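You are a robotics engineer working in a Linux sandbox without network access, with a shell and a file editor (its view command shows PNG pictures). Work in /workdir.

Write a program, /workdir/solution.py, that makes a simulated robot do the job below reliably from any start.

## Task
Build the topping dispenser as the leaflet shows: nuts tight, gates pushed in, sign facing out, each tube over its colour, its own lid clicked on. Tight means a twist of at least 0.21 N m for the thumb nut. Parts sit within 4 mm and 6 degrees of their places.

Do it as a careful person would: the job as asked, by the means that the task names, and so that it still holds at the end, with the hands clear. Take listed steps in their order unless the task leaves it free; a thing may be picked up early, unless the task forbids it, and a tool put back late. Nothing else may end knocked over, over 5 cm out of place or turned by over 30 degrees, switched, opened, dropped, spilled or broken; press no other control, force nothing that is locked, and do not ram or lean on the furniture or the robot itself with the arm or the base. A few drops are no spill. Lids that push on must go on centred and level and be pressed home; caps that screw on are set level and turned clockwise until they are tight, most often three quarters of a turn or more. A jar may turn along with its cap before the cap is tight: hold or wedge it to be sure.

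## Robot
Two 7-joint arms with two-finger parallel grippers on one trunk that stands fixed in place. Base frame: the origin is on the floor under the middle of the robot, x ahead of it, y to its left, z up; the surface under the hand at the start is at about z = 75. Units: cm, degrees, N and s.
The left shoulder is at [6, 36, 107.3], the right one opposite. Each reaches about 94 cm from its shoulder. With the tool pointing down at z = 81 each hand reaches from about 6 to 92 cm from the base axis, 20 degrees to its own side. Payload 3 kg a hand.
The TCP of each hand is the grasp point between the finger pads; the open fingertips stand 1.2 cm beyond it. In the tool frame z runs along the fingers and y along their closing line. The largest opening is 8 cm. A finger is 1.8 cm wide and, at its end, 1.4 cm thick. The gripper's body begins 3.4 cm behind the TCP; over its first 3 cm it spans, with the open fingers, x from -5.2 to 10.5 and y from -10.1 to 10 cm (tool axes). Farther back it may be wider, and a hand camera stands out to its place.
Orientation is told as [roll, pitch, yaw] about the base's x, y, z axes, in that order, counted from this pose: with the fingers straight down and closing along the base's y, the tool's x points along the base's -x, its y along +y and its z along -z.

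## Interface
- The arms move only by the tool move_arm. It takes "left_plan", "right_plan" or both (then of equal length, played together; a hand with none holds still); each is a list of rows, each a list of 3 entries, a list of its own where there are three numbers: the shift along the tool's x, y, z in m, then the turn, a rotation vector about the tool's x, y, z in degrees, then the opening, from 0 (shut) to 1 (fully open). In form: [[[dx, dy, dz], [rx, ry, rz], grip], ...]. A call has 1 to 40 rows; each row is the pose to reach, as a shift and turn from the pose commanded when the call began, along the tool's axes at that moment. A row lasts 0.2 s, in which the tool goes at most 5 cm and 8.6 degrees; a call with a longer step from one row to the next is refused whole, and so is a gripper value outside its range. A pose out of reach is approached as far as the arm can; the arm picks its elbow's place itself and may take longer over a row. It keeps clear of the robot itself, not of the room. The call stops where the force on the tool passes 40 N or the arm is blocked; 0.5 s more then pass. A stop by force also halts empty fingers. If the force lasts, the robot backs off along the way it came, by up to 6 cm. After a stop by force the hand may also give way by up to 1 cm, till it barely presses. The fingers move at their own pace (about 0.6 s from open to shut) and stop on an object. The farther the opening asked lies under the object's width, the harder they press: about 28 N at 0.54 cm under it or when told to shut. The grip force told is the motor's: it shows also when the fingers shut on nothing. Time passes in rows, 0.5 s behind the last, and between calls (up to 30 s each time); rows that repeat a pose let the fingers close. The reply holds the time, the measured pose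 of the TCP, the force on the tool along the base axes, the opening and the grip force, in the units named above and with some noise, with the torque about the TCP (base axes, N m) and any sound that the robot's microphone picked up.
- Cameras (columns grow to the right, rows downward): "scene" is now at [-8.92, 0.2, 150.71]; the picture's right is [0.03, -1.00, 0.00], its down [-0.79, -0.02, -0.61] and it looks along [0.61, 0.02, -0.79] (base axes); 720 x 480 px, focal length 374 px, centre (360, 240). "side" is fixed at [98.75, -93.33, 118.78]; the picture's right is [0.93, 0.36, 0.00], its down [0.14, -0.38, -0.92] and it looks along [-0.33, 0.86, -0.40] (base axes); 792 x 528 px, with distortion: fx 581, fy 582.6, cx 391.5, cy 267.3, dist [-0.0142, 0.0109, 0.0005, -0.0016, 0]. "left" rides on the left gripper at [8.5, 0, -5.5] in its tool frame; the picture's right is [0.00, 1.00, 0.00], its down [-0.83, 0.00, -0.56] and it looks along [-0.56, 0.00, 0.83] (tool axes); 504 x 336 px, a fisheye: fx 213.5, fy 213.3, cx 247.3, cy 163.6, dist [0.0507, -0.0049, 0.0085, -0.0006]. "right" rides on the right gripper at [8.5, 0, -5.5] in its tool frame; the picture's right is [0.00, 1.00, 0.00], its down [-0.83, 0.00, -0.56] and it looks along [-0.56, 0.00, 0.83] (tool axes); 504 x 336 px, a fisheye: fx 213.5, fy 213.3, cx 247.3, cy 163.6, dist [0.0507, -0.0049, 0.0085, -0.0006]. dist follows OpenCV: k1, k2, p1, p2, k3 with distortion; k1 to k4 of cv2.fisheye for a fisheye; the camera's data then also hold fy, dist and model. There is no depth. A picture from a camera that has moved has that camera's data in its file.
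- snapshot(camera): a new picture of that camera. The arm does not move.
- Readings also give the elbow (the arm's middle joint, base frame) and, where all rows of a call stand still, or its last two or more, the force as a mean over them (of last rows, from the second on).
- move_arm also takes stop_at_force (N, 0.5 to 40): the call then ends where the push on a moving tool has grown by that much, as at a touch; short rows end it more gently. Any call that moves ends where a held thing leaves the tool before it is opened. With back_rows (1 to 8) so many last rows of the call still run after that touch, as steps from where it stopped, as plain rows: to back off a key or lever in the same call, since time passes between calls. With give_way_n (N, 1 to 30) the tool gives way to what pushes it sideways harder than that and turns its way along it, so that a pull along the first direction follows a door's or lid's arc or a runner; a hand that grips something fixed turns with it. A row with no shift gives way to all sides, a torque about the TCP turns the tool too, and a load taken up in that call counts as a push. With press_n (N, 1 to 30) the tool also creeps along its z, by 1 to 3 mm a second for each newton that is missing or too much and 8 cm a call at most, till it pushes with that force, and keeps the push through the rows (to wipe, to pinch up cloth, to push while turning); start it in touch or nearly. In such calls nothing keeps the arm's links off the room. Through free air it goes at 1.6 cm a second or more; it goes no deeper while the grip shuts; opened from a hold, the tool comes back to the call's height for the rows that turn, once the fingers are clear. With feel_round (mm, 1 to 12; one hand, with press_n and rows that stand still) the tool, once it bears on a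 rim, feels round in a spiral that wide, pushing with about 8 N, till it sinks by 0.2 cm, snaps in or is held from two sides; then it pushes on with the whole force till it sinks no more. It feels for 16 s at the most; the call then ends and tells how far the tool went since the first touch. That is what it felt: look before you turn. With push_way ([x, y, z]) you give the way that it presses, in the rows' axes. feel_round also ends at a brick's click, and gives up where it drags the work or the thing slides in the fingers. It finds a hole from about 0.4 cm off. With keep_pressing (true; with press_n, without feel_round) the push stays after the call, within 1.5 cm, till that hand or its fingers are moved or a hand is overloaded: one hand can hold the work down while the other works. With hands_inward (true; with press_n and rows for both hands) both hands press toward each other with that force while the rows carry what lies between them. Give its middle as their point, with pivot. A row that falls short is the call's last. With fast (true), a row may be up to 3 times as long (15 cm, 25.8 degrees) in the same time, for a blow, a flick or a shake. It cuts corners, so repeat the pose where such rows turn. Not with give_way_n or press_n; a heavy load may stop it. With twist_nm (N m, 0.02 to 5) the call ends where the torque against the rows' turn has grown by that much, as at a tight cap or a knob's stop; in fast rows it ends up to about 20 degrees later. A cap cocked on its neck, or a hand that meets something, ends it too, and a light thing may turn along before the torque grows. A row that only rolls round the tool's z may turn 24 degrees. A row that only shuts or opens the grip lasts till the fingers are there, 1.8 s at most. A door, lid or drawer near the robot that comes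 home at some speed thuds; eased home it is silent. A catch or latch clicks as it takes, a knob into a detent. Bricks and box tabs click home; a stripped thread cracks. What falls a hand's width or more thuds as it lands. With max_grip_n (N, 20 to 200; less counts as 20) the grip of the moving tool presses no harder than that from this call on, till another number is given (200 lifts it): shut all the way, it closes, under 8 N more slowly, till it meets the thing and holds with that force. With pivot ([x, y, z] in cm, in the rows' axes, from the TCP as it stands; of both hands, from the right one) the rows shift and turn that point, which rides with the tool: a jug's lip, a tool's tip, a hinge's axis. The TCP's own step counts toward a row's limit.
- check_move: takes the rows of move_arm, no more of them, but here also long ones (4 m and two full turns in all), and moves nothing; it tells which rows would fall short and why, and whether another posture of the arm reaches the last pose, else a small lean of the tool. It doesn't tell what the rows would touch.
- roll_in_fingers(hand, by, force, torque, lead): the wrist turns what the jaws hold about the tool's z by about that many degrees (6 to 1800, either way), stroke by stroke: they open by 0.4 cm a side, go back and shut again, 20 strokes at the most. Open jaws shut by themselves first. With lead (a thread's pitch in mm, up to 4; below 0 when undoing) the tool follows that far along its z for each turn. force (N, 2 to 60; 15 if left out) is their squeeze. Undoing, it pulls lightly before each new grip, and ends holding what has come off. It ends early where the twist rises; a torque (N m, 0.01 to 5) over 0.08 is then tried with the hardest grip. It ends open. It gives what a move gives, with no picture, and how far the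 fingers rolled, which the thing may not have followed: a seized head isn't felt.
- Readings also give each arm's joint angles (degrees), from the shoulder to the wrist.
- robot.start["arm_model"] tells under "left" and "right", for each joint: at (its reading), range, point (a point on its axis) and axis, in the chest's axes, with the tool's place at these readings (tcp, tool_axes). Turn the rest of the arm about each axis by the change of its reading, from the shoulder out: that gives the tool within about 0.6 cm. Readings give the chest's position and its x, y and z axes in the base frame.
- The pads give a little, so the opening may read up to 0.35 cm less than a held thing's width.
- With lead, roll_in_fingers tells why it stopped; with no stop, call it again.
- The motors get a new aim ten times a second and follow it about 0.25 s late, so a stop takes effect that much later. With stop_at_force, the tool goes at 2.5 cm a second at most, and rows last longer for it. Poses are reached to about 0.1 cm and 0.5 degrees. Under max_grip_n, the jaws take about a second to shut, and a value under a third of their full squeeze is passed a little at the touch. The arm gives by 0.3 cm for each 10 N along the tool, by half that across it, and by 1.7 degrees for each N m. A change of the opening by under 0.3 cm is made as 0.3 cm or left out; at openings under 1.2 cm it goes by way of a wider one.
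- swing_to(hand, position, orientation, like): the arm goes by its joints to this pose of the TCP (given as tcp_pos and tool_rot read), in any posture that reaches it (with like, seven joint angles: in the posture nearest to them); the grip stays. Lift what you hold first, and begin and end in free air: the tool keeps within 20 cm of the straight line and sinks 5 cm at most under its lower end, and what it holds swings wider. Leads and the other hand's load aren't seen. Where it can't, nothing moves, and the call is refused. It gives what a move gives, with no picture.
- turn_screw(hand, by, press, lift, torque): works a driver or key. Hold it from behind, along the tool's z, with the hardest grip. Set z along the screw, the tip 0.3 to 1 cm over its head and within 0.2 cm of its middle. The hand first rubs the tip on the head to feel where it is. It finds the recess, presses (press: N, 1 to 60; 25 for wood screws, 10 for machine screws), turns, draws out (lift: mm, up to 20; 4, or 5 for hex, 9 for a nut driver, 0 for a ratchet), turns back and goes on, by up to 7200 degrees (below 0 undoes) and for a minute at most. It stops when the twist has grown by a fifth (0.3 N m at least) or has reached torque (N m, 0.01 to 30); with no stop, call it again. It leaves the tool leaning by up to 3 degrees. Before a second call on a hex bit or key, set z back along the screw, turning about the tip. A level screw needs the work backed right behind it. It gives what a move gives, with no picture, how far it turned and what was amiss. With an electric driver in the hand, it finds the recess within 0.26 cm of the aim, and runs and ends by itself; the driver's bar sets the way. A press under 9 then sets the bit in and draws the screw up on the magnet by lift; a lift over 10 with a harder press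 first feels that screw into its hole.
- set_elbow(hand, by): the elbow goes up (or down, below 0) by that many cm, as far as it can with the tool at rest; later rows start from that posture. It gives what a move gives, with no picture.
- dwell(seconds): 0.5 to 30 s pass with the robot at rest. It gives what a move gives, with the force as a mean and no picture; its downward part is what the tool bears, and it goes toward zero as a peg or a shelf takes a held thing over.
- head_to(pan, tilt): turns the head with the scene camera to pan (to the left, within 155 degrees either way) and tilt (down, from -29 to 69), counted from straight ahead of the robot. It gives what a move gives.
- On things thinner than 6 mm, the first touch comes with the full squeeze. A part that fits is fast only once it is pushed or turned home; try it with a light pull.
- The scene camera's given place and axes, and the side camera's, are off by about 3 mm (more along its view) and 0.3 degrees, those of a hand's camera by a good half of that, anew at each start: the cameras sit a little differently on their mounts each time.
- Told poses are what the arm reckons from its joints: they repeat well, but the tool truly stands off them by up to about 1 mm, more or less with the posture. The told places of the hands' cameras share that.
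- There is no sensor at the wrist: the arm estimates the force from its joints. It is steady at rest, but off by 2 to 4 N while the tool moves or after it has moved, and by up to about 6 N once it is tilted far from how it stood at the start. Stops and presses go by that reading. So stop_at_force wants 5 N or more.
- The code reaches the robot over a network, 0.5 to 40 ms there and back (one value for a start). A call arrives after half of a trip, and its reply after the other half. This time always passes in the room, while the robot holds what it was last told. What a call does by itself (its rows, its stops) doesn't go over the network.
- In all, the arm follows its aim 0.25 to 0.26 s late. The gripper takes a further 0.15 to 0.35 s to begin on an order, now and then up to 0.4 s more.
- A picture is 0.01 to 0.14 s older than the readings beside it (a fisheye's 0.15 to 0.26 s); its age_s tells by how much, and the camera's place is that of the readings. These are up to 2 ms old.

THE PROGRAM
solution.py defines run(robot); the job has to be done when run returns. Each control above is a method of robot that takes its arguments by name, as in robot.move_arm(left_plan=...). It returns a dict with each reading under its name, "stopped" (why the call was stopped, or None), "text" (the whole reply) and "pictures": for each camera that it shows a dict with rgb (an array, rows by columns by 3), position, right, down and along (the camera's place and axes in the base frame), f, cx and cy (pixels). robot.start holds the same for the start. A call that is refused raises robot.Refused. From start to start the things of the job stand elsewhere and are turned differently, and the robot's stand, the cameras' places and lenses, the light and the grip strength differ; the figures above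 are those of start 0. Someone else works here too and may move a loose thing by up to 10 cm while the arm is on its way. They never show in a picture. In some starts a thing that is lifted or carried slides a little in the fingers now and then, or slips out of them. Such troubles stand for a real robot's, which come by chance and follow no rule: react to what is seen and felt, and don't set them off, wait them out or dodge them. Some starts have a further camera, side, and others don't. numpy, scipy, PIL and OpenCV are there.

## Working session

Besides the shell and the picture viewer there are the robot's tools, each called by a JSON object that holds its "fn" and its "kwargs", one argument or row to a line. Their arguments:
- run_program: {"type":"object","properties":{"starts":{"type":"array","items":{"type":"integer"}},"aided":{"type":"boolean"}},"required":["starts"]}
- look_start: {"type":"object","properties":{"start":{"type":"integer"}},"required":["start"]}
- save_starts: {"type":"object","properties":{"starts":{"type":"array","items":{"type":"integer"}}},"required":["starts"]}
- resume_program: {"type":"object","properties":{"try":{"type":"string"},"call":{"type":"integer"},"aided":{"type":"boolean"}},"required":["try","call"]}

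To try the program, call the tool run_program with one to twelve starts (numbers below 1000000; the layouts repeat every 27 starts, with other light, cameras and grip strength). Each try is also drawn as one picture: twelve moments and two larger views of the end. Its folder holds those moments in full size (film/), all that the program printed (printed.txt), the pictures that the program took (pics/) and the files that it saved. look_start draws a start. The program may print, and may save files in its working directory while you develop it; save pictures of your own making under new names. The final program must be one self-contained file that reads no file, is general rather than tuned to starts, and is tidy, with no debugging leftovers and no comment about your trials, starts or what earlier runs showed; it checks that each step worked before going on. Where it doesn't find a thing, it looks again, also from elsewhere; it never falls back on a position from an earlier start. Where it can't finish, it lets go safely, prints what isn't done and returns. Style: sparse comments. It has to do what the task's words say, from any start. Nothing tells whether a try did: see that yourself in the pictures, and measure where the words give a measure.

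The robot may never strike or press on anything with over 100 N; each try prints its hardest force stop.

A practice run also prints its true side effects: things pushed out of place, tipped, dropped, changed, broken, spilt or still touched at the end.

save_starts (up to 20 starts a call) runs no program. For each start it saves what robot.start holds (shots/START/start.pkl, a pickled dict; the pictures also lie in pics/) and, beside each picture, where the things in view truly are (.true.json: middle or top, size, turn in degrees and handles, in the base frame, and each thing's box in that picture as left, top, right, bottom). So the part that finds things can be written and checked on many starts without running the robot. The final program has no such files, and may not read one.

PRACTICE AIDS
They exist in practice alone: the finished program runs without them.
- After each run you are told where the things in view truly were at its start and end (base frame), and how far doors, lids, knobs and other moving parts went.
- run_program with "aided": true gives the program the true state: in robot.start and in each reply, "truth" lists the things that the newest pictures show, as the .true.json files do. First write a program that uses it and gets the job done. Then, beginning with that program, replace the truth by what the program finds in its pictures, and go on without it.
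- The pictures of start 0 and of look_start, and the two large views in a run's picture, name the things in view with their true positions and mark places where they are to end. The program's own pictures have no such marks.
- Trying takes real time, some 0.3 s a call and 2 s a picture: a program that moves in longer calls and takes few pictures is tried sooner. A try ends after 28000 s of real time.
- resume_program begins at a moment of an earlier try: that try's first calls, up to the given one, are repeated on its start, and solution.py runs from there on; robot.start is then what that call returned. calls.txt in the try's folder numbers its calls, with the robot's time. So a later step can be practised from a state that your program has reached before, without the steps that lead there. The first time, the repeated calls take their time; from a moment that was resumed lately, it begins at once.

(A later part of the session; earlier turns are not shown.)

```bash
cd /workdir && cat src/60_plan.py
```

```text
# ---------------------------------------------------------------- planning

PITCHES = [0] + [side * angle for angle in (10, 15, 20, 30, 38, 45, 52, 60, 75, 90, 105, 120, 130, 150) for side in SIDES]
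FURNITURE = (LEAFLET, EASEL_FOOT, RACK, HOLDER, SIGN)
IN_CLIPS = shift(0, CLIP_Y, BASE_TOP)
SIGN_SPAN, SIGN_LEAN, SIGN_SPLAY = 14.15, 26.5, 6
BRACES = ((PITCH, ROW_Y, 13.9, 0), (14.3, -4.6, BASE_TOP, 0.3), (POST_X, ROW_Y, 12.4, 1.5))  # x, y, z and a cost
BRACE_GAP = 1.5
MOST_INWARD = 60
POST_GRIP_Z, POST_WIDTH, POST_LIFT = 8.9, 1.8, 0.4


@dataclass
class Seat:
    """Where a part belongs on its parent, how deep it goes in along which of its axes, and how much of that is stiff."""
    parent: Thing
    offset: np.ndarray
    depth: float
    stiff: float = 0.0
    axis: tuple = (0, 0, -1)
    gripping: bool = False
    hands: list = None

    def pose(self, short=0.0):
        return self.parent.pose @ self.offset @ shift(*-short * np.array(self.axis))

    def hover(self, hand, height=6):
        return raised(self.pose(self.depth + 1.5) @ inverse(hand.hold), height)

    @property
    def way(self):
        return self.pose()[:3, :3] @ self.axis


@dataclass
class Grasp:
    """A way to bring a part to a goal: take is the tool in the part's frame, hold the part in the tool's."""
    cost: float
    hand: Hand
    grip: Grip
    take: np.ndarray
    hold: np.ndarray
    goal: np.ndarray


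@lru_cache(maxsize=8192)
def tool_on_part(grip, yaw, pitch):
    return turn(*grip.slant) @ pointing_down(grip.centre, yaw, pitch)


class Site:
    """A pose in which a part is taken or put, with the best tool pose there for each way of holding it."""

    def __init__(self, rig, thing, pose, most_lean=60, ignored=(), foreseen=(), makeshift=False):
        self.rig, self.part, self.most_lean = rig, Thing(thing.kind, pose), most_lean
        self.things = [rig.bench.wall, *rig.bench.others(thing, *rig.bench.riders(thing), *ignored), *foreseen]
        self.hands, self.run_up, self.exact = rig.hands, [np.zeros(3)], False
        self.grips = makeshift_grips(self.part) if makeshift else thing.kind.grips
        self.turns = pose @ np.array(thing.kind.symmetries[:1 if makeshift else None])
        self.stance = lru_cache(maxsize=None)(self.stance)

    def strain(self, hand, tool):
        if lean_of(tool) > self.most_lean + 3 or hand not in self.hands:
            return np.inf
        joints, slack = hand.posture(tool)[:2]
        if joints[0] > MOST_INWARD or slack < 0.4 or (slack := min(slack, hand.slack(raised(tool, 12)))) < 0.4:
            return np.inf
        failures = [angle for distance, angle in (apart(pose, tool) for pose in hand.failures) if distance < 3]
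        if len(failures) > 2:
            return np.inf
        return ((lean_of(tool) / 20) ** 2 + 1.5 / (slack + 0.5) + abs(joints[6]) / 400
                + max(-hand.side * tool[1, 3], 0) / 20 + sum(1 + 5 * ramp(angle, 90, 0) for angle in failures))

    def crowding(self, hand, tool, gap):
        own = hand.balls(tool, gap)
        if over_table(own) < 0.1 or self.rig.rooms(own, [self.part])[0] < 0.1:
            return np.inf
        if self.rig.rooms(np.vstack([own[::9], own[-ARM_BALLS:]]), self.things).min() < 0.35:
            return np.inf
        own = np.vstack([own + (*offset, 0) for offset in self.run_up])
        rooms = self.rig.rooms(own, self.things)
        other = self.rig.other(hand)
        if rooms.min() < 0.35 or self.rig.arms_apart({hand: raised(tool, 20), other: other.rest}) < 2:
            return np.inf
        above = np.vstack([coarse(own) + (0, 0, height, 0) for height in range(0, 26, 3)])
        approach = self.rig.rooms(above, self.rig.bench.every(LEAFLET)).min()
        return np.inf if approach < 0.2 else (np.maximum(2 - rooms, 0) ** 2).sum() + (3 - approach) ** 2 / 2

    def stance(self, hand, grip, yaw, pitch):
        best = np.inf, None
        if not grip.pitches[0] <= pitch <= grip.pitches[1] or (grip.rough and self.exact):
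            return best
        tools = self.turns @ tool_on_part(grip, yaw, pitch)
        tools = tools[tools[:, 2, 2] < -np.cos(np.radians(self.most_lean + 3))]
        for strain, k in sorted((self.strain(hand, tool), k) for k, tool in enumerate(tools)):
            if strain >= best[0]:
                break
            cost = strain + self.crowding(hand, tools[k], grip.width + grip.play)
            if cost < best[0]:
                best = cost, tools[k]
        return best

    def open_to(self, hand):
        return any(self.stance(hand, grip, yaw, pitch)[1] is not None
                   for pitch in PITCHES for grip in self.grips for yaw in grip.yaws)

    def open(self):
        return any(map(self.open_to, self.hands))

    def takers(self):
        return list(filter(self.open_to, self.hands))


def post_of(stand, side):
    return apply(stand, (side * POST_X, ROW_Y, POST_GRIP_Z))


def post_travel(start, goal):
    return sum(np.linalg.norm(post_of(goal, side) - post_of(start, side)) for side in SIDES)


def swivelled(pose, pivot, angle):
    return shift(*pivot) @ turn(z=angle) @ shift(*-pivot) @ pose


def heel_of(stand, side):
    """The point about which the stand turns while its other end is lifted."""
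    return apply(stand, (side * 16.8, 0, POST_GRIP_Z))


def towed(stand, side, goal):
    """The stand's poses as a post is drawn straight till that end is where it is in the goal."""
    way, poses = np.zeros(3), [stand]
    for _ in range(3):
        way += heel_of(goal, side) - heel_of(poses[-1], side)
        poses, count = [stand], int(np.linalg.norm(way)) + 1
        for _ in range(count):
            post = post_of(poses[-1], side)
            lever = post - heel_of(poses[-1], -side)
            spin = np.cross(lever, way / count)[2] / (lever @ lever)
            poses.append(shift(*way / count) @ swivelled(poses[-1], post, np.degrees(spin)))
    return poses


def swung(stand, side, goal):
    """The stand's poses as a post is led round the far end till the stand is turned like the goal."""
    angle = wrapped(yaw_of(goal) - yaw_of(stand))
    return [swivelled(stand, heel_of(stand, -side), part) for part in np.linspace(0, angle, int(abs(angle) / 2) + 2)]


@dataclass
class Draw:
    """One move of the stand by the post on one side."""
    course: callable
    side: int
    start: np.ndarray
    goal: np.ndarray

    @cached_property
    def poses(self):
        return self.course(self.start, self.side, self.goal)


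def passed_by(draws):
    return [pose for draw in draws for pose in draw.poses]


class Planner:
    """Chooses grasps, stopovers and the stand's place. It moves nothing."""

    def __init__(self, rig):
        self.rig, self.bench = rig, rig.bench
        self.dispenser = Thing(BUILT, self.bench.the(STAND).pose)

    def site(self, thing, pose=None, most_lean=60, **company):
        return Site(self.rig, thing, thing.pose if pose is None else pose, most_lean, **company)

    def imagined(self, things):
        """A planner for a bench with other things on it."""
        rig = copy.copy(self.rig)
        rig.bench = copy.copy(self.bench)
        rig.bench.things = things
        return Planner(rig)

    def finished(self, stand, outline=BUILT):
        return self.imagined([*self.bench.every(*FURNITURE), Thing(STAND, stand), Thing(outline, stand)])

    def shut_in(self, thing, outline):
        """Whether a loose part will be out of the hands' reach once the dispenser has grown to this outline."""
        stand = self.bench.the(STAND)
        now, later = self.imagined([*self.bench.every(*FURNITURE), stand]), self.finished(stand.pose, outline)
        return not later.site(thing, None, 50).open() and now.site(thing).open()

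    def target(self, thing, seat):
        site = self.site(thing, seat.pose(), 20)
        site.exact = True
        if seat.gripping:
            seat.hands = site.hands = seat.hands or self.pushers(thing, seat)
            site.run_up = np.outer(spread(-seat.depth - 1, 0, 2.1), seat.way)
        return site

    def pushers(self, thing, seat):
        """The hands that can push a part into its seat while the other one holds the stand."""
        grip, hands = thing.kind.grips[0], []
        for hand in self.rig.hands:
            tool = max((seat.pose() @ pointing_down(grip.centre, yaw) for yaw in grip.yaws), key=hand.slack)
            if any(True for _ in self.braces(self.rig.other(hand), seat, inverse(tool) @ seat.pose(), 1.3)):
                hands.append(hand)
        return hands or self.rig.hands

    def grasp(self, source, target):
        best = None
        for pitch, grip, hand in itertools.product(PITCHES, source.grips, self.rig.hands):
            least_lean = 0 if any(grip.slant) else abs(abs(pitch) - tilt_of(target.part.pose))
            for yaw in grip.yaws:
                bound = (best.cost if best else 1000) - grip.cost
                if least_lean <= target.most_lean + 3 and (least_lean / 20) ** 2 < bound:
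                    first, take = source.stance(hand, grip, yaw, pitch)
                    second, put = target.stance(hand, grip, yaw, pitch) if first < bound else (np.inf, None)
                    if first + second < bound:
                        best = Grasp(first + second + grip.cost, hand, grip, inverse(source.part.pose) @ take,
                                     inverse(put) @ target.part.pose, target.part.pose)
        return best

    def resting_places(self, thing, rest, near, reserved=(), teams=()):
        """Free poses on the table that a hand of each team reaches."""
        kind, things = thing.kind, [self.bench.wall, *self.bench.others(thing, *self.bench.riders(thing)), *reserved]
        for point in self.bench.free_spots(thing, near, reserved, 3 if tilt_of(rest) < 1 else 6):
            if all(any(hand.slack(pointing_down(point + 4 * UP)) > 0.5 for hand in team) for team in teams):
                for yaw in range(0, max(kind.period, 1) if tilt_of(rest) < 1 else 360, 30):
                    pose = shift(*point) @ turn(z=yaw) @ rest
                    skin = apply(pose, thinned(kind.shape.skin, 150))
                    if on_table(self.bench.table, skin, 4) and self.rig.rooms(balls(skin, 0.01), things).min() > 1.5:
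                        yield pose

    def righting(self, thing, pose):
        """A move that leaves a tipped part less tipped where it lies."""
        site = self.site(thing, pose)
        return next(filter(None, (self.grasp(site, self.site(thing, goal)) for goal in thing.kind.less_tipped(pose))), None)

    def stopover(self, thing, target=None, reserved=(), makeshift=False):
        """A move to a place on the table from which the target is in reach, or where the part can be righted."""
        source, kind = self.site(thing, makeshift=makeshift), thing.kind
        teams = [site.takers() for site in (source, target) if site]
        near = [thing.centre, target.part.centre if target else (55, thing.centre[1], TABLE_Z)]
        if tilt_of(thing.pose) > 20:
            near += [(55, thing.centre[1] / 2, TABLE_Z)]
        foreseen = [] if target else [self.dispenser]
        tilt = tilt_of(thing.pose)
        rests = [turn(*tilt_axis(pose) * tilt_of(pose)) for pose in kind.less_tipped(thing.pose)]
        rests += [way for way in kind.tipped if abs(tilt_of(way) - tilt) <= 20]
        for rest in [kind.resting(rest) for rest in rests if tilt - tilt_of(rest) < (75 if makeshift else 105)]:
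            options = []
            for count, pose in zip(range(500), self.resting_places(thing, rest, near, reserved, teams)):
                site = self.site(thing, pose, foreseen=foreseen)
                first = second = self.grasp(source, site)
                if first and tilt_of(kind.settled(pose)) > 40:
                    second = self.righting(thing, kind.settled(pose))
                elif first and target and tilt_of(thing.pose) < 20:
                    second = self.grasp(site, target)
                if second:
                    options.append((first.cost + second.cost + 0.1 * len(options), first))
                if len(options) >= max(6 - count // 15, 1):
                    break
            if options:
                return min(options, key=lambda option: option[0])[1]
        return None if makeshift else self.stopover(thing, target, reserved, True)

    def vacancy(self, thing, reserved):
        """A place for a large part, and the fewest small ones that have to leave it."""
        loose, source, options = self.bench.loose, self.site(thing), []
        bare = self.imagined(self.bench.others(*loose))
        for pose in bare.resting_places(thing, np.eye(4), [thing.centre], reserved, [source.takers()]):
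            place = Thing(thing.kind, pose)
            options.append((place, [other for other in loose if place.distance(other.surface(40)).min() < 2]))
        for place, tenants in sorted(options, key=lambda option: len(option[1])):
            if self.grasp(source, self.site(thing, place.pose, ignored=tenants, foreseen=[self.dispenser])):
                return place, tenants
        raise Trouble(f"there is no place to put the {thing.kind.name} aside")

    def parking(self, hand):
        """A free place on the table for a hand's load as it is held."""
        thing = hand.load
        rests = [np.eye(4), *map(thing.kind.resting, thing.kind.tipped)]
        for rest in sorted(rests, key=lambda rest: lean_of(rest @ inverse(hand.hold))):
            for pose in itertools.islice(self.resting_places(thing, rest, [thing.centre], teams=[[hand]]), 400):
                for symmetry in thing.kind.symmetries:
                    site, tool = self.site(thing, pose @ symmetry), pose @ symmetry @ inverse(hand.hold)
                    if site.strain(hand, tool) < np.inf and site.crowding(hand, raised(tool, 0.3), hand.gap + 1) < 5:
                        return pose @ symmetry
        raise Trouble(f"there is no place to put the {thing.kind.name} down")

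    def crowders(self, thing):
        """The fewest loose neighbours that have to go before a thing can be taken."""
        near = sorted((other for other in self.bench.loose if other is not thing),
                      key=lambda other: np.linalg.norm(other.centre - thing.centre) - other.kind.shape.radius)
        groups = [group for count in range(4) for group in itertools.combinations(near[:5], count)]
        return next((group for makeshift in (False, True) if self.site(thing, ignored=near, makeshift=makeshift).open()
                     for group in groups if self.site(thing, ignored=group, makeshift=makeshift).open()), ())

    def braces(self, hand, seat, hold, least_room):
        """Poses in which a hand's fingertips bear on the dispenser, clear of the other hand as it fills a seat."""
        rig, stand = self.rig, self.bench.the(STAND).pose
        start, end = [seat.pose(short) @ inverse(hold) for short in (seat.depth + 1.5, -0.5)]
        push = [raised(start, 6), start, *between(start, end, 3.6, 5), raised(end, 4)]
        pusher = np.vstack([coarse(rig.other(hand).balls(tool, 5)) for tool in push])
        middle, options = apply(inverse(stand), end[:3, 3])[0], []
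        for (x, y, z, cost), side, yaw, pitch in itertools.product(BRACES, SIDES, range(0, 360, 30), range(-60, 61, 15)):
            tool = stand @ pointing_down((side * x, y, z), yaw, pitch) @ shift(0.9 * np.sign(pitch), 0, -FINGERTIP)
            if min(hand.slack(tool), hand.slack(raised(tool, 8))) > 1 and abs(side * x - middle) > 3:
                own = np.vstack([coarse(hand.balls(raised(tool, height), BRACE_GAP)) for height in (0, 3)])
                if (room := min(clearance(own, pusher), 4)) > least_room:
                    lever = 3 * (abs(side * x - middle) > 16)
                    options.append((cost + lever + 6 / room + (pitch / 45) ** 2 + 1 / hand.slack(tool), tool))
        for _, tool in sorted(options, key=lambda option: option[0]):
            own = hand.balls(raised(tool, 0.4), BRACE_GAP)
            if min(over_table(own), *rig.rooms(own, [self.bench.wall, *self.bench.things])) > 0.9:
                yield tool

    def sign_team(self, stand, wider=0.0):
        """The tools in the sign's frame as the backs of two open fingers press on its ends, clear of the bridge."""
        ends = {hand: hand.side * np.sign(stand[1, 0]) for hand in self.rig.hands}
        return {hand: pointing_down((end * (SIGN_SPAN + wider), -1.25, 2.75), 90 - end * SIGN_SPLAY, -SIGN_LEAN)
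                for hand, end in ends.items()}

    def stand_slack(self, stand):
        """The least reach that the arms have to spare in the steps, with the stand in this pose."""
        slack = min(hand.slack(raised(stand @ IN_CLIPS @ offset, height))
                    for hand, offset in self.sign_team(stand).items() for height in (0, 8))
        for x, z in itertools.product((-POST_X, 0, POST_X), (4, 30)):
            if slack > 0:
                tool = pointing_down(apply(stand, (x, 0, z)))
                slack = min(slack, max(hand.slack(tool) for hand in self.rig.hands) - 2)
        return slack

    def in_reach(self, stand, room):
        """Whether the hands have reach and room to spare for building on a stand in this pose."""
        if self.stand_slack(stand) < room + 0.3:
            return False
        tools = {hand: stand @ IN_CLIPS @ offset for hand, offset in self.sign_team(stand).items()}
        own = np.vstack([hand.balls(tool, FULLY_OPEN) for hand, tool in tools.items()])
        things = [self.bench.wall, *self.bench.every(LEAFLET, RACK)]
        turning = np.vstack([circle(*post_of(stand, side) + 7 * UP, 10.8, 2)[:, :3] for side in SIDES])
        return (self.rig.rooms(np.vstack([own, balls(turning, 0.1)]), things).min() > room
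                and self.rig.arms_apart(tools) > 1 + room)

    def post_grip(self, draw):
        """A hand and its path that lead a post through a draw, closing along the way."""
        posts = np.array([post_of(pose, draw.side) for pose in draw.poses])
        headings = [np.degrees(np.arctan2(y, x)) for x, y, _ in np.gradient(posts, axis=0)]
        things = [self.bench.wall, *self.bench.every(*FURNITURE, TUBE)]
        for pitch, hand, yaw in itertools.product((0, -15, 15, -30, 30), self.rig.hands, (-90, 90)):
            path = [pointing_down(post, heading + yaw, pitch) for post, heading in zip(posts, headings)]
            checked = path[::3] + [path[-1], raised(path[0], 8), raised(path[-1], 8)]
            if (all(hand.slack(tool) > 0.8 for tool in checked)
                    and all(self.rig.rooms(hand.balls(tool, 4), things).min() > 0.8 for tool in checked)):
                return hand, path
        return None, None

    def in_the_way(self, poses, margin=1.5):
        things = self.bench.others(self.bench.the(STAND))
        skins = [thing.surface(int(12 * thing.kind.shape.radius)) for thing in things]
        points, base = np.vstack(skins), STAND.shape.solids[0]
        room = np.min([base.distance(apply(inverse(pose), points) * (1, 1, 0)) for pose in poses[::-3]], axis=0)
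        owners = np.repeat(np.arange(len(things)), list(map(len, skins)))
        before = base.distance(apply(inverse(poses[0]), points) * (1, 1, 0))
        return [things[k] for k in np.unique(owners[room < np.minimum(margin, before - 0.2)])]

    def passable(self, poses):
        return not any(thing.kind in FURNITURE for thing in self.in_the_way(poses))

    def stand_ways(self, first, goals):
        """Ways that begin with the given draws and go on to a goal, with the parts in their way, the easiest first."""
        start = first[-1].poses[-1] if first else self.bench.the(STAND).pose
        queue = sorted((post_travel(start, goal), k, side, None) for k, goal in enumerate(goals) for side in SIDES)
        while queue:
            length, k, side, way = heapq.heappop(queue)
            if way:
                yield way
                continue
            tow = Draw(towed, side, start, goals[k])
            draws = [*first, tow, Draw(swung, -side, tow.poses[-1], goals[k])]
            if self.passable(passed_by(draws)):
                blocking = self.in_the_way(passed_by(draws))
                cost = length + sum(5 + 2 * thing.kind.shape.radius for thing in blocking)
                heapq.heappush(queue, (cost, k, side, (draws, blocking)))

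    def openings(self, stand, goals):
        """Draws that may bring the stand out of a tight spot, beginning with none."""
        def possible(course, start, ends):
            draws = [Draw(course, side, start, end) for end in ends for side in SIDES]
            return [draw for draw in draws if self.passable(draw.poses) and self.post_grip(draw)[0]]

        def swings(start):
            return possible(swung, start, [start @ turn(z=way * angle) for angle in (25, 50, 80) for way in SIDES])

        yield []
        tows = possible(towed, stand, [shift(*12 * turn(z=yaw)[:3, 0]) @ stand for yaw in range(90, 271, 45)])
        ways = [[draw] for draw in tows + swings(stand)] + [[tow, swing] for tow in tows for swing in swings(tow.poses[-1])]
        yield from sorted(ways, key=lambda way: 40 * len(way) + min(post_travel(way[-1].poses[-1], goal) for goal in goals))

    def stand_move(self):
        """Draws that bring the stand within reach, and the parts to clear away before."""
        stand = self.bench.the(STAND).pose
        poses = [shift(x, y, stand[2, 3]) @ turn(z=side * 90 + yaw) for x in np.arange(45, 77, 1.5)
                 for y in range(-24, 25, 2) for side in SIDES for yaw in range(-30, 31, 10)]
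        for room in (1.5, 0.9):
            goals, unfit = [pose for pose in poses if self.in_reach(pose, room) and self.passable([stand, pose])], set()
            for first in self.openings(stand, goals) if goals else ():
                for draws, blocking in self.stand_ways(first, goals):
                    if id(draws[-1].goal) not in unfit and all(self.post_grip(draw)[0] for draw in draws):
                        if self.finished(draws[-1].goal).holder_move(min(room, 1.2)):
                            return draws, blocking
                        unfit.add(id(draws[-1].goal))
        raise Trouble("there is no place for the stand")

    def sign_in_reach(self, pose, room):
        """Whether both hands can take the sign in this pose and bring it over the clips."""
        stand, sign = self.bench.the(STAND).pose, self.bench.the(SIGN)
        things = [self.bench.wall, *self.bench.others(sign, self.bench.the(HOLDER))]
        tools = {hand: pose @ offset for hand, offset in self.sign_team(stand, 1).items()}
        return (all(hand.slack(raised(tool, height)) > room for hand, tool in tools.items() for height in (0, 6))
                and all(self.rig.rooms(hand.balls(tool, FULLY_OPEN), things).min() > room for hand, tool in tools.items())
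                and self.rig.arms_apart(tools) > 1.2 + room
                and self.rig.route(self.sign_team(stand), raised(pose, 2), raised(stand @ IN_CLIPS, 3), sign) is not None)

    def holder_move(self, *rooms):
        """A move of the holder that brings the sign within reach of both hands, with as much room as can be."""
        holder, stand = self.bench.the(HOLDER), self.bench.the(STAND).pose
        source, sign = self.site(holder, most_lean=20), inverse(holder.pose) @ self.bench.the(SIGN).pose
        skin = thinned(self.bench.whole(holder).shape.skin, 150)
        turns = [turn(z=90 * np.sign(stand[1, 0]) + yaw) for yaw in sorted(range(-40, 41, 8), key=abs)]
        points = [point for point in self.bench.free_spots(holder, [holder.centre], (), 1.5)
                  if all(np.linalg.norm(point - hand.shoulder) < 95 for hand in self.rig.hands)]
        for room, point, rotation in itertools.product(rooms if source.open() else (), points, turns):
            pose = shift(*point) @ rotation
            if (self.sign_in_reach(pose @ sign, room) and self.rig.rooms(balls(apply(pose, skin), 0.01), source.things).min() > 1
                    and (grasp := self.grasp(source, self.site(holder, pose)))):
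                return grasp
        return None
```

```bash
cd /workdir && cat src/30_view.py src/20_parts.py
```

```text
# ---------------------------------------------------------------- pictures and edge fitting

PLAN_FOCAL, PLAN_HALF = 170, 290
COLOURS = ("grey", "black", "filled", "orange", "wood", *FLAVOURS)
FILLINGS = {"black": 1, "pink": 1, "green": 1, "wood": 0.5}  # a tube's wall mirrors what it stands on


def ramp(value, zero, one):
    return np.clip((value - zero) / (one - zero), 0, 1)


def likeness(colour, tone):
    """How well tones (logarithms of RGB over the table's grey) match a named colour."""
    red, green, blue = tone[..., 0], tone[..., 1], tone[..., 2]
    redness, yellowness, light = red - green, (red + green) / 2 - blue, (red + green + blue) / 3
    hue, chroma = np.degrees(np.arctan2(yellowness, redness)), np.hypot(redness, yellowness)
    if colour == "grey":
        return ramp(chroma, 0.34, 0.22) * ramp(light, -1.1, -0.6)
    if colour == "black":
        return ramp(chroma, 0.3, 0.18) * ramp(light, -0.15, -0.55)
    if colour == "filled":
        return np.max([share * likeness(name, tone) for name, share in FILLINGS.items()], axis=0)
    low, high, least = {"pink": (-25, 20, 0.25), "brown": (25, 65, 0.12), "orange": (40, 75, 0.65),
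                        "wood": (55, 88, 0.28), "green": (98, 170, 0.25)}[colour]
    match = ramp(hue, low - 10, low) * ramp(hue, high + 10, high) * ramp(chroma, 0.55 * least, least)
    if colour == "orange":
        return match * ramp(redness, 0.25, 0.36)
    return match * ramp(light, -0.1, -0.45) if colour == "brown" else match


def fingertip_edges():
    """The sharp edges of the open hand's black pads, in the tool frame."""
    ends = [((0.88, 4.15, 1.0), (0.88, 4.7, 1.0)), ((0.88, 4.917, 0.9), (0.88, 4.933, -0.35)),
            ((0.6, 4.771, -0.55), (-0.7, 4.765, -0.55)), ((-0.88, 4.1, -0.48), (-0.88, 4.6, -0.48))]
    return np.vstack([segment(*np.array(pair) * (1, side, 1), 0.1) for side in SIDES for pair in ends])


PADS = Shape([], [fingertip_edges()], step=0.2)


@lru_cache(maxsize=None)
def hand_outline(gap):
    solids = [Box(span(2.6), span(10.3), (-10, -3.2))]
    for side in SIDES:
        solids += [Box(span(1.1), (side * (gap / 2 - 0.1), side * (gap / 2 + 1.6)), (-1, 1.35)),
                   Box(span(1.3), (side * gap / 2, side * (gap / 2 + 2.6)), (-3.4, -0.3))]
    return Shape(solids)


class View:
    """A picture from a hand's fisheye camera."""

    def __init__(self, picture, tool, mount, gap, grey=None):
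        self.tool, self.pose, self.hand = tool, tool @ mount, hand_outline(round(gap, 1))
        self.focal = np.array([picture["f"], picture["fy"]], np.float32)
        self.middle = np.array([picture["cx"], picture["cy"]], np.float32)
        self.lens = np.array([*picture["dist"][::-1], 1], np.float32)
        self.rgb = cv2.GaussianBlur(np.asarray(picture["rgb"], np.float32), (0, 0), 0.6)
        self.grey = np.median(self.rgb[:200, 80:-80], axis=(0, 1)) if grey is None else grey
        self.carried = []

    def in_tool_frame(self):
        view = copy.copy(self)
        view.tool, view.pose, view.carried = np.eye(4), inverse(self.tool) @ self.pose, []
        return view

    def remount(self, correction):
        self.pose = self.pose @ correction
        vars(self).pop("plan", None)

    @property
    def eye(self):
        return self.pose[:3, 3]

    def pixels(self, local):
        off_axis = np.hypot(local[..., 0], local[..., 1]) + 1e-6
        angle = np.minimum(np.arctan2(off_axis, local[..., 2]), 1.6)
        scale = angle * np.polyval(self.lens, angle * angle) / off_axis
        return local[..., :2] * scale[..., None] * self.focal + self.middle

    def project(self, points):
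        return self.pixels(apply(inverse(self.pose), points))

    def covers(self, pixels, border=3):
        height, width = self.rgb.shape[:2]
        offset = (pixels - self.middle) / self.focal
        return ((pixels[..., 0] > border) & (pixels[..., 0] < width - 1 - border) & (pixels[..., 1] > border)
                & (pixels[..., 1] < height - 1 - border)
                & (np.hypot(offset[..., 0], offset[..., 1]) < 1.15 - border / self.focal[0]))

    def unhidden(self, points, blockers):
        keep = np.ones(len(points), bool)
        for shape, pose in [(self.hand, self.tool), *self.carried, *blockers]:
            way, offset = points - self.eye, apply(pose, shape.centre) - self.eye
            nearest = way * np.clip(way @ offset / (way ** 2).sum(1), 0, 1)[:, None]
            close = keep & (np.linalg.norm(nearest - offset, axis=1) < shape.radius)
            if close.any():
                keep[close] = ~shape.hides(apply(inverse(pose), points[close]), apply(inverse(pose), self.eye))
        return keep

    def sees(self, points, blockers):
        return self.covers(self.project(points)) & self.unhidden(points, blockers)

    def tones(self, pixels):
        rgb = cv2.remap(self.rgb, pixels.astype(np.float32), None, cv2.INTER_LINEAR)
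        return np.log((rgb + 12) / (self.grey + 12))

    def plan_mask(self, things):
        mask = np.ones((2 * PLAN_HALF, 2 * PLAN_HALF), np.uint8)
        for thing in things:
            for corners in thing.kind.shape.hulls:
                rays = apply(thing.pose, corners) - self.eye
                pixels = rays[:, 1::-1] / np.maximum(-rays[:, 2:], 1) * PLAN_FOCAL + PLAN_HALF
                cv2.fillConvexPoly(mask, cv2.convexHull(np.round(pixels).astype(np.int32)), 0)
        return cv2.erode(mask, None, iterations=2)

    @cached_property
    def plan(self):
        """The picture's colours and edges as if the camera had looked straight down, weighted by steepness."""
        marks = (np.arange(2 * PLAN_HALF, dtype=np.float32) - PLAN_HALF) / PLAN_FOCAL
        rays = np.stack(np.broadcast_arrays(marks[:, None], marks, np.float32(-1)), -1)
        pixels = self.pixels(rays @ self.pose[:3, :3].astype(np.float32))
        few = rays[2::4, 2::4]
        hidden = ~self.unhidden(self.eye + 30 * few.reshape(-1, 3), [])
        hidden = cv2.dilate(hidden.reshape(few.shape[:2]).astype(np.uint8), None).repeat(4, 0).repeat(4, 1)
        weight, tones = (self.covers(pixels) & (hidden == 0)) / (rays ** 2).sum(-1) ** 2, self.tones(pixels)
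        layers = {colour: (likeness(colour, tones) * weight * 255 + 0.5).astype(np.uint8) for colour in COLOURS}
        along_x, along_y = [cv2.Scharr(tones, -1, k, 1 - k) / 32 for k in (0, 1)]
        doubled = np.dstack([(along_y ** 2 - along_x ** 2).mean(2), (-2 * along_x * along_y).mean(2)])
        doubled *= (255 * weight / (np.linalg.norm(doubled, axis=2) + 0.02 ** 2))[..., None]
        return dict(layers, weight=(255 * weight + 0.5).astype(np.uint8), edges=np.round(doubled).astype(np.int16))


class Matches:
    """The image edges that lie near the visible edges of a shape."""

    def __init__(self, view, shape, pose, reach, blockers=()):
        edges = PADS.lines[0] if shape is PADS else shape.outline(apply(inverse(pose), view.eye))
        points = apply(pose, edges[:, :3])
        pixels = view.project(points)
        along = view.project(apply(pose, edges[:, :3] + 0.02 * edges[:, 3:6])) - pixels
        length = np.linalg.norm(along, axis=1) + 1e-9
        keep = view.covers(pixels, reach + 2)
        keep &= length > 0.3 * 0.02 * view.focal[0] / np.linalg.norm(points - view.eye, axis=1)
        if shape is not PADS:
            keep[keep] = view.unhidden(points[keep], blockers)
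        self.view, self.edges, self.pixels = view, edges[keep], pixels[keep]
        along = along[keep] / length[keep, None]
        self.normals = along[:, ::-1] * [1, -1]
        self.weight = np.minimum(1, length[keep] / 0.02 * shape.step / 4)
        self.offsets = self.gains = self.merits = np.zeros((0, 2 + reach // 3))
        if keep.any():
            self._scan(along, reach)

    def _scan(self, along, reach):
        steps = np.arange(-reach - 1, reach + 1.01, 0.5)
        grid = self.pixels[:, None] + steps[:, None] * self.normals[:, None]
        profile = np.mean([cv2.remap(self.view.rgb, (grid + side * along[:, None]).astype(np.float32), None,
                                     cv2.INTER_CUBIC) for side in (-1.2, 0, 1.2)], axis=0)
        slope = np.sqrt(((profile[:, 2:] - profile[:, :-2]) ** 2).mean(2))
        left, mid, right = slope[:, :-2], slope[:, 1:-1], slope[:, 2:]
        peak = (mid > left) & (mid >= right)
        offsets = steps[2:-2] + np.where(peak, 0.25 * (left - right) / (left - 2 * mid + right - 1e-9), 0)
        power = np.where(peak, mid / (1.5 + 0.015 * profile[:, 2:-2].mean(2)), 0) ** 2
        gains = self.weight[:, None] * power / (power + 1 + 0.1 * cv2.dilate(power, np.ones((1, 13), np.uint8)))
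        strongest = np.argsort(-power, axis=1)[:, :self.offsets.shape[1]]
        self.offsets, self.gains, self.merits = [np.take_along_axis(values, strongest, 1)
                                                 for values in (offsets, gains, gains * (power / 25) ** 0.3)]

    def across(self, pixels):
        return ((pixels - self.pixels) * self.normals).sum(1)

    def trust(self, moved=0.0, width=1.0):
        return (self.gains * np.exp(-0.5 * ((self.offsets.T - moved).T / width) ** 2)).max(1)


def settle(matches, moved, sigma, prior, widths, starts=1, scatter=1.0):
    """Robust least squares, from some starts, for the change that puts model edges on image edges.

    moved(change) gives the edge points' movements across their edges, one array for each Matches.
    """
    free = np.flatnonzero(sigma)
    base = np.concatenate(moved(0 * sigma))
    jacobian = np.column_stack([(np.concatenate(moved(0.01 * sigma * np.eye(len(sigma))[k])) - base) / 0.01
                                for k in free])
    offsets = np.concatenate([match.offsets for match in matches]) - base[:, None]
    merits = 0.5 * np.concatenate([match.merits for match in matches])
    if starts > 1 and len(base) > 300:
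        jacobian, offsets, merits = [thinned(rows, 300) for rows in (jacobian, offsets, merits * len(base) / 300)]
    centre, rows = prior[free] / sigma[free], np.arange(len(offsets))
    changes = np.random.default_rng(0).normal(0, scatter, (starts, len(free))) * np.linspace(0, 1, starts)[:, None] ** 0.5
    for width in np.repeat(widths, 3):
        misses = (offsets / width).astype(np.float32) - (changes @ jacobian.T / width).astype(np.float32)[..., None]
        pulls = merits.astype(np.float32) * np.exp(-0.5 * np.minimum(misses ** 2, 50))
        trust, target = pulls.max(2), offsets[rows, pulls.argmax(2)]
        scores = trust.sum(1) - (changes - centre) ** 2 @ np.full(len(free), 0.5)
        weighted = trust[:, None] * jacobian.T
        changes = np.linalg.solve(weighted @ jacobian + np.eye(len(free)),
                                  weighted @ target[..., None] + centre[:, None])[..., 0]
    change = 0 * sigma
    change[free] = changes[scores.argmax()] * sigma[free]
    return change


def agreement(matches, width=1.0):
    return sum(match.trust(width=width).sum() for match in matches) / (sum(match.weight.sum() for match in matches) + 3)


def fit(shape, guess, views, sigma, blockers=(), reach=6, about=(0, 0, 0), starts=1):
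    """Refines a pose by its edges, turning it about one of its points. Also gives the share of the edges found."""
    pose = guess = guess @ shift(*about)
    back = inverse(shift(*about))
    rounds = (reach, [3, 2, 1.2][:2 + (starts > 1)], starts, 1), (6, [1.8, 1.2, 0.9], 1 + starts // 6, 0.2), (4, [1, 0.7], 1, 0)
    for search, *options in rounds:
        matches = [Matches(view, shape, pose @ back, search, blockers) for view in views]

        def moved(change):
            return [match.across(match.view.project(apply(nudged(pose, change) @ back, match.edges[:, :3])))
                    for match in matches]

        pose = nudged(pose, settle(matches, moved, np.array(sigma, float), difference(pose, guess), *options))
    return pose @ back, agreement([Matches(view, shape, pose @ back, 4, blockers) for view in views])


def align_with_fingertips(views):
    """Shifts the camera of some open-handed views so that the fingertips appear where they are."""
    matches = [Matches(view.in_tool_frame(), PADS, np.eye(4), 16) for view in views]

    def trust(error):
        return sum(match.trust(match.across(match.view.project(match.edges[:, :3] + error)), 1.2).sum()
                   for match in matches)

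    marks = spread(-0.6, 0.6, 0.06)
    error = np.array(max(itertools.product((-0.2, 0, 0.2), marks, marks), key=trust))
    for view in views:
        view.remount(shift(*-error @ matches[0].view.pose[:3, :3]))


def calibrate(cameras, things):
    """Corrects cameras, each a list of open-handed views, so that they agree on the things and the fingertips."""
    sigma = np.array([[0.1, 0.1, 0.15, 0.2, 0.2, 0.2]] * len(cameras) + [[0.2, 0.2, 0, 0, 0, 1]] * len(things))
    for widths in ([2.5, 1.8], [1.4, 1], [0.8]):
        sightings = []
        for c, views in enumerate(cameras):
            sightings += [(c, c, Matches(view, PADS, view.tool, 5)) for view in views[:6]]
            for t, thing in enumerate(things, len(cameras)):
                blockers = [(other.kind.shape, other.pose) for other in things if other is not thing]
                sightings += [(c, t, Matches(view, thing.kind.shape, thing.pose, 5, blockers)) for view in views
                              if np.linalg.norm(view.eye - thing.centre) < 50 and tilt_of(thing.pose) < 1
                              and thing.kind.shape.radius < 19]

        def moved(change):
            changes, result = change.reshape(-1, 6), []
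            for c, t, match in sightings:
                pixels = match.pixels
                if changes[[c, t]].any():
                    place = match.view.tool if t == c else nudged(things[t - len(cameras)].pose, changes[t])
                    camera = match.view.pose @ nudged(np.eye(4), changes[c])
                    pixels = match.view.pixels(apply(inverse(camera) @ place, match.edges[:, :3]))
                result.append(match.across(pixels))
            return result

        best = settle([match for _, _, match in sightings], moved, sigma.ravel(), 0 * sigma.ravel(), widths)
        for views, change in zip(cameras, best.reshape(-1, 6)):
            for view in views:
                view.remount(nudged(np.eye(4), change))
        for thing, change in zip(things, best.reshape(-1, 6)[len(cameras):]):
            thing.pose = nudged(thing.pose, change)


# ---------------------------------------------------------------- the kit

SIDES = (-1, 1)
COLUMNS = (-1, 0, 1)
PITCH = 7.6
ROW_Y = 0.7
POST_X = 14.0
CLIP_Y = -4.9
BASE_TOP = 1.6
POST_TOP = 9.4
TRAY_FLOOR = 0.4
NUT_HEIGHT = 1.77
BRIDGE_TOP = POST_TOP + 1.2
FLAVOURS = ("brown", "pink", "green")


@dataclass(frozen=True)
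class Grip:
    """Where the TCP goes on a part, how wide the part is there, and the hand's turns about the part's z."""
    centre: tuple
    width: float
    yaws: tuple = (0,)
    cost: float = 0.0
    play: float = 1.6
    pitches: tuple = (-180, 180)
    rough: bool = False  # good only for moving the part on the table
    slant: tuple = (0, 0, 0)  # of the grip's axes against the part's


@dataclass(eq=False)
class Kind:
    name: str
    shape: Shape
    period: int = 360  # of its symmetry about z, 0 if it is round
    grips: tuple = ()
    tipped: tuple = ()  # other ways to lie than upright
    rights_itself: tuple = ()  # tilts from which it drops to a less tipped way to lie
    leads: tuple = ((0, 0, 0),)  # the points that enter its seat first
    twins: tuple = ()  # turns after which it looks nearly the same
    deck: float = None  # the height at which a fallen part may lie on it

    @cached_property
    def symmetries(self):
        return [turn(z=yaw) for yaw in range(0, 360, self.period or 15)]

    def resting(self, rotation):
        return shift(z=-apply(rotation, self.shape.skin)[:, 2].min()) @ rotation

    def tilted(self, pose, tilt):
        """A pose on the table like the given one, but with another tilt."""
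        return raised(self.resting(pose @ turn(*tilt_axis(pose) * (tilt - tilt_of(pose)))), TABLE_Z)

    def less_tipped(self, pose):
        """The poses in which a part that is turned back from this one may be let go, the most upright first."""
        ups = np.array([(way @ symmetry)[2, :3] for way in self.tipped for symmetry in self.symmetries])
        tilts = [tilt for tilt in map(round, map(tilt_of, self.tipped))
                 if tilt < tilt_of(pose) - 20 and (ups @ self.tilted(pose, tilt)[2, :3]).max() > 0.98]
        tilts += [tilt for tilt in self.rights_itself if tilt < tilt_of(pose) - 50]
        return [self.tilted(pose, tilt) for tilt in sorted({0, *tilts})]

    def settled(self, pose):
        return self.tilted(pose, max(tilt for tilt in (0, *map(tilt_of, self.tipped)) if tilt < tilt_of(pose) + 5))


@dataclass(eq=False)
class Thing:
    kind: Kind
    pose: np.ndarray
    score: float = 1.0
    flavour: str = None
    parent: "Thing" = None

    @property
    def centre(self):
        return apply(self.pose, self.kind.shape.centre)

    def distance(self, points):
        return self.kind.shape.distance(apply(inverse(self.pose), points))

    def surface(self, count=10000):
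        return apply(self.pose, thinned(self.kind.shape.skin, count))


def span(half, middle=0.0):
    return middle - half, middle + half


def stand_shape():
    rib, clip = (BASE_TOP, BASE_TOP + 0.4), (BASE_TOP, 2.8)
    solids = [Box(span(15.74), span(6.03), (0, 1.43), "black")]
    for side in SIDES:
        solids += [Round((BASE_TOP, POST_TOP), 0.9, at=(side * POST_X, ROW_Y)),
                   Round((POST_TOP, 11.65), 0.37, at=(side * POST_X, ROW_Y)),
                   Box(span(6.05), span(0.14, ROW_Y + side * 4.05), rib),
                   Box(span(0.14, side * 11.85), span(2.5, ROW_Y), rib),
                   Box(span(0.15, side * 9.25), span(0.62, CLIP_Y), clip)]
        solids += [Box(span(0.84, side * 8.26), span(0.16, CLIP_Y + cheek * 0.46), clip) for cheek in SIDES]
    return Shape(solids)


def tray_shape():
    solids = [Box(span(11.2), span(3.4), (0, 0.28), "grey", drawn=False)]
    solids += [Round((0.28, 0.72), 2.94, bore=2.67, at=(k * PITCH, 0)) for k in COLUMNS]
    for side, (half, z) in itertools.product(SIDES, ((3.42, (0.2, 0.7)), (3.55, (0.7, 1.2)), (3.66, (1.2, 1.6)))):
        solids += [Box(span(7.8 + half), span(0.05, side * half), z, drawn=False),
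                   Box(span(0.05, side * (7.8 + half)), span(half), z, drawn=False)]
    return Shape(solids, [rectangle(7.8 + half, half, z, 0.3) for half, z in ((3.77, 1.6), (3.58, 1.6), (3.32, 0.28))])


def bridge_shape():
    ribs = [Box(span(0.125, k * PITCH + side * 2.645), span(2.2), (1.2, 1.6), drawn=False)
            for k in COLUMNS for side in SIDES]
    holes = [(k * PITCH, 0, 1.15, -9) for k in COLUMNS] + [(side * POST_X, 0, 0.45, -9) for side in SIDES]
    return Shape([Box(span(15.7), span(2.8), (0, 1.2), "wood", holes=holes)] + ribs)


def valve_shape():
    return Shape([Round((0, 2.2), 1.06), Box(span(2.4), span(2.5), (2.2, 2.66), "grey"),
                  *[Box((side * 1.59, side * 2.4), span(2.5), (2.66, 3.52)) for side in SIDES],
                  Box(span(2.4), span(2.5), (3.52, 4.04), "grey"), Round((4.04, 5.5), 2.06, bore=1.6)], step=0.2)


def sign_shape():
    labels = [Box(span(2.8, 6 * k), (-0.23, -0.2), (1.4, 2.5), colour, drawn=False)
              for k, colour in enumerate(FLAVOURS, -1)]
    return Shape([Box(span(9), span(0.2), (0, 2.6))] + labels, step=0.2)


def cup_shape():
    return Shape([Round((0, 0.33), 2.45), Round((0.33, 3.15), 2.45, "grey", bore=2.16)], step=0.2)


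def gate_shape():
    return Shape([Box(span(1.39), (-1.85, 2.88), (0, 0.7), "orange"),
                  Box(span(1.39), (2.88, 3.19), (0.17, 0.53), drawn=False),
                  Box(span(1.36), (-3.18, -1.85), (0, 2.53), "orange")],
                 [segment((-1.39, 3.19, z), (1.39, 3.19, z), 0.2) for z in (0.17, 0.53)], step=0.2)


def tube_shape():
    return Shape([Round((0, 1.85), 1.48, "filled"), Round((1.85, 3.05), (1.48, 2.45), "filled"),
                  Round((3.05, 7.5), 2.45, "filled"), Round((7.5, 8.9), 2.45), Round((8.9, 9.1), 2.45, "grey")],
                 [circle(0, 0, 3.05, 2.45, 0.2)], step=0.2)


def lid_shape(colour):
    return Shape([Round((0, 0.7), 2.79, colour, bore=2.5), Round((0.7, 1.37), 2.79, colour)], step=0.2)


def holder_shape():
    rails = [Box(span(6), (side * 0.35, side * 0.94), (0.56, 1.56), "wood") for side in SIDES]
    return Shape([Box(span(6), span(2.2), (0, 0.56), "wood")] + rails)


def outline_shape(top):
    return Shape([Box(span(15.7), span(2.8, ROW_Y), (POST_TOP, 12.4)), Box(span(10.4), span(2.8, ROW_Y), (12.4, top))],
                 step=2)


def axial_grips(width, *heights, yaws=(0,)):
    return tuple(Grip((0, 0, z), width, yaws, 0.3 * k) for k, z in enumerate(heights))


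def round_grips(width, *heights):
    """Grips on the axis, and one short of it for a part that is hard to reach."""
    return axial_grips(width, *heights) + (Grip((width / 3, 0, heights[1]), width - 0.1, (0,), 5, 1.6, (10, 60), True),)


def turning_grips(width, *heights):
    """Slanted grips just short of the axis, with which a flat round part can be stood on its rim."""
    return tuple(Grip((0.3 * side, 0, z), width, (0,), 1, 1.6, tuple(sorted((38 * side, 150 * side))), True)
                 for z in heights for side in SIDES)


def makeshift_grips(thing):
    """Level grips from all sides on a part as it lies. It may turn as the fingers shut."""
    skin, rotation, grips = thing.surface(), thing.pose[:3, :3], []
    grid = np.stack(np.meshgrid(*map(spread, skin.min(0), skin.max(0), [0.12] * 3)), -1).reshape(-1, 3)
    body = grid[thing.distance(grid) < 0.05] - thing.pose[:3, 3]
    low, high = body[:, 2].min(), body[:, 2].max()
    for tips, yaw in itertools.product((high - 0.9, (low + high) / 2 - 0.45), range(0, 180, 15)):
        upper = body[body[:, 2] > tips] @ turn(z=yaw)[:3, :3]
        middle = upper[:, 0].mean()
        x, y, z = upper[np.abs(upper[:, 0] - middle) < 0.9].T
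        width, core = np.ptp(y), y[(np.abs(x - middle) < 0.3) & (z > tips + 0.3)]
        if width < 7 and len(core) and np.ptp(y[z > tips + 0.3]) > width - 0.15:
            centre = apply(turn(z=yaw), (middle, y.min() + width / 2, tips + 1.25))
            grips.append(Grip(tuple(centre), width, (yaw, yaw + 180), 3 * (width - np.ptp(core)), min(1.6, 8 - width),
                              (-52, 52), True, tuple(rotvec(rotation.T))))
    return grips


ON_SIDE, UPSIDE_DOWN = turn(x=90), turn(x=180)
ACROSS = (90, 270)
STAND = Kind("stand", stand_shape(), deck=BASE_TOP)
TRAY = Kind("crumb tray", tray_shape(), 180,
            tuple(Grip((x, 3.6, z), 0.3, (0, 180), z + abs(x)) for x in (0, -4, 4, -8, 8) for z in (1.95, 2.15)),
            deck=TRAY_FLOOR)
BRIDGE = Kind("bridge", bridge_shape(), 180,
              axial_grips(5.6, 1.4, 1.7) + tuple(Grip((x, 0, z), 5.54, ACROSS, z + x / 4, 0.66)
                                                for x in (0, PITCH) for z in (2.46, 2.6, 2.7)),
              leads=((-POST_X, 0, 0), (POST_X, 0, 0)), deck=1.2)
CUP = Kind("cup", cup_shape(), 0, round_grips(4.9, 2.95, 3.25, 2.0, 1.3), (ON_SIDE, UPSIDE_DOWN), (15, 30, 105))
NUT = Kind("thumb nut", Shape([Round((0.4, NUT_HEIGHT), 1.46, "black", bore=0.39), Round((0, 0.4), 0.9)], step=0.2), 0,
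           axial_grips(2.95, 1.6, 1.95) + turning_grips(2.95, 1.7, 0.1), (ON_SIDE, UPSIDE_DOWN), (15, 30, 105))
VALVE = Kind("valve body", valve_shape(), 180,
             (Grip((0, 0, 5.5), 4.1, range(0, 180, 15), pitches=(0, 0)), Grip((0, 0, 5.72), 4.1, range(0, 180, 15), 0.3),
              Grip((0, 0, 3.7), 4.8, (90,), -3), Grip((0, 0, 3.7), 5.0, cost=-3),
              Grip((0, 0, 2.3), 4.8, (90,), 2, rough=True)),
             tuple(turn(*axis) for tilt in (56, 90, 103) for axis in ((tilt, 0), (0, tilt))) + (UPSIDE_DOWN,),
             twins=(turn(z=90),))
GATE = Kind("slide gate", gate_shape(), 360,
            (Grip((0, -2.9, 2.0), 2.8, ACROSS), Grip((0, -2.5, 1.9), 2.8, ACROSS, 0.3),
             Grip((0, -3.4, 2.0), 2.8, ACROSS, 1.5), Grip((0, -2.52, 2.4), 1.35, (0, 180), 0.5),
             *[Grip((0.5 * side, -2.52, 2.4), 1.35, (0, 180), 2, rough=True) for side in SIDES],
             *[Grip((0, -1.4, z), 2.8, ACROSS, 2, rough=True) for z in (1.7, 0.2)]),
            (turn(y=90), turn(y=-90), turn(x=90), turn(x=-160)), (15, 30, 70), ((-1.4, 3.2, 0), (1.4, 3.2, 0)))
TUBE = Kind("tube", tube_shape(), 0, round_grips(5.0, 7.4, 8.4, 6.0, 4.6), (ON_SIDE,))
LIDS = [Kind(f"{colour} lid", lid_shape(colour), 0, round_grips(5.6, 1.4, 1.7) + turning_grips(5.6, -0.3),
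             (ON_SIDE, UPSIDE_DOWN), (15, 30)) for colour in FLAVOURS]
SIGN = Kind("sign", sign_shape(), 360, (Grip((0, 0, 2.6), 0.4, (0, 180)),), (turn(x=90), turn(x=-90)))
HOLDER = Kind("sign holder", holder_shape(), 360, (Grip((0, 0, 1.95), 1.9, (0, 180)), Grip((0, 0, 2.2), 1.9, (0, 180), 0.5)))
IN_HOLDER = shift(z=0.6)
RACK_FLOOR = 0.65
RACK_HOLES = [(8.2 * k, y, radius, RACK_FLOOR) for k in COLUMNS for y, radius in ((4, 1.64), (-4, 1.25))]
RACK = Kind("rack", Shape([Box(span(11.5), span(7), (0, 2.75), "wood", holes=RACK_HOLES)]), deck=2.75)
LEAFLET = Kind("leaflet", Shape([Box(span(21), (0, 0.1), (0.5, 30.5), "grey")],
                                [segment((x, 0, 1.3), (x, 0, 27.4), 0.6) for x in (-10.1, 0, 10.1)]
                                + [segment((-20, 0, z), (20, 0, z), 0.6) for z in (10, 18.7, 27.4)], step=0.6))
LEAFLET_LEAN = turn(x=-30)
EASEL_FOOT = Kind("easel", Shape([Box(span(21), (0, 18.5), (0, 0.5))], step=1), deck=0.5)
TABLE_HALF = np.array([40.5, 60.0])
TABLE = Kind("table", Shape([Box(*map(span, TABLE_HALF), (-0.1, 0), "grey")], step=1.5), 180, deck=0)
ELBOW_ROOM = Kind("room for a hand", Shape([Round((-5, 10), 11)], step=3))
HALF_BUILT, BUILT = Kind("half a dispenser", outline_shape(13.9)), Kind("dispenser", outline_shape(22.4))
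WALL = Kind("wall", Shape([Box(span(150), (0, 40), (0, 100))], step=10))
```

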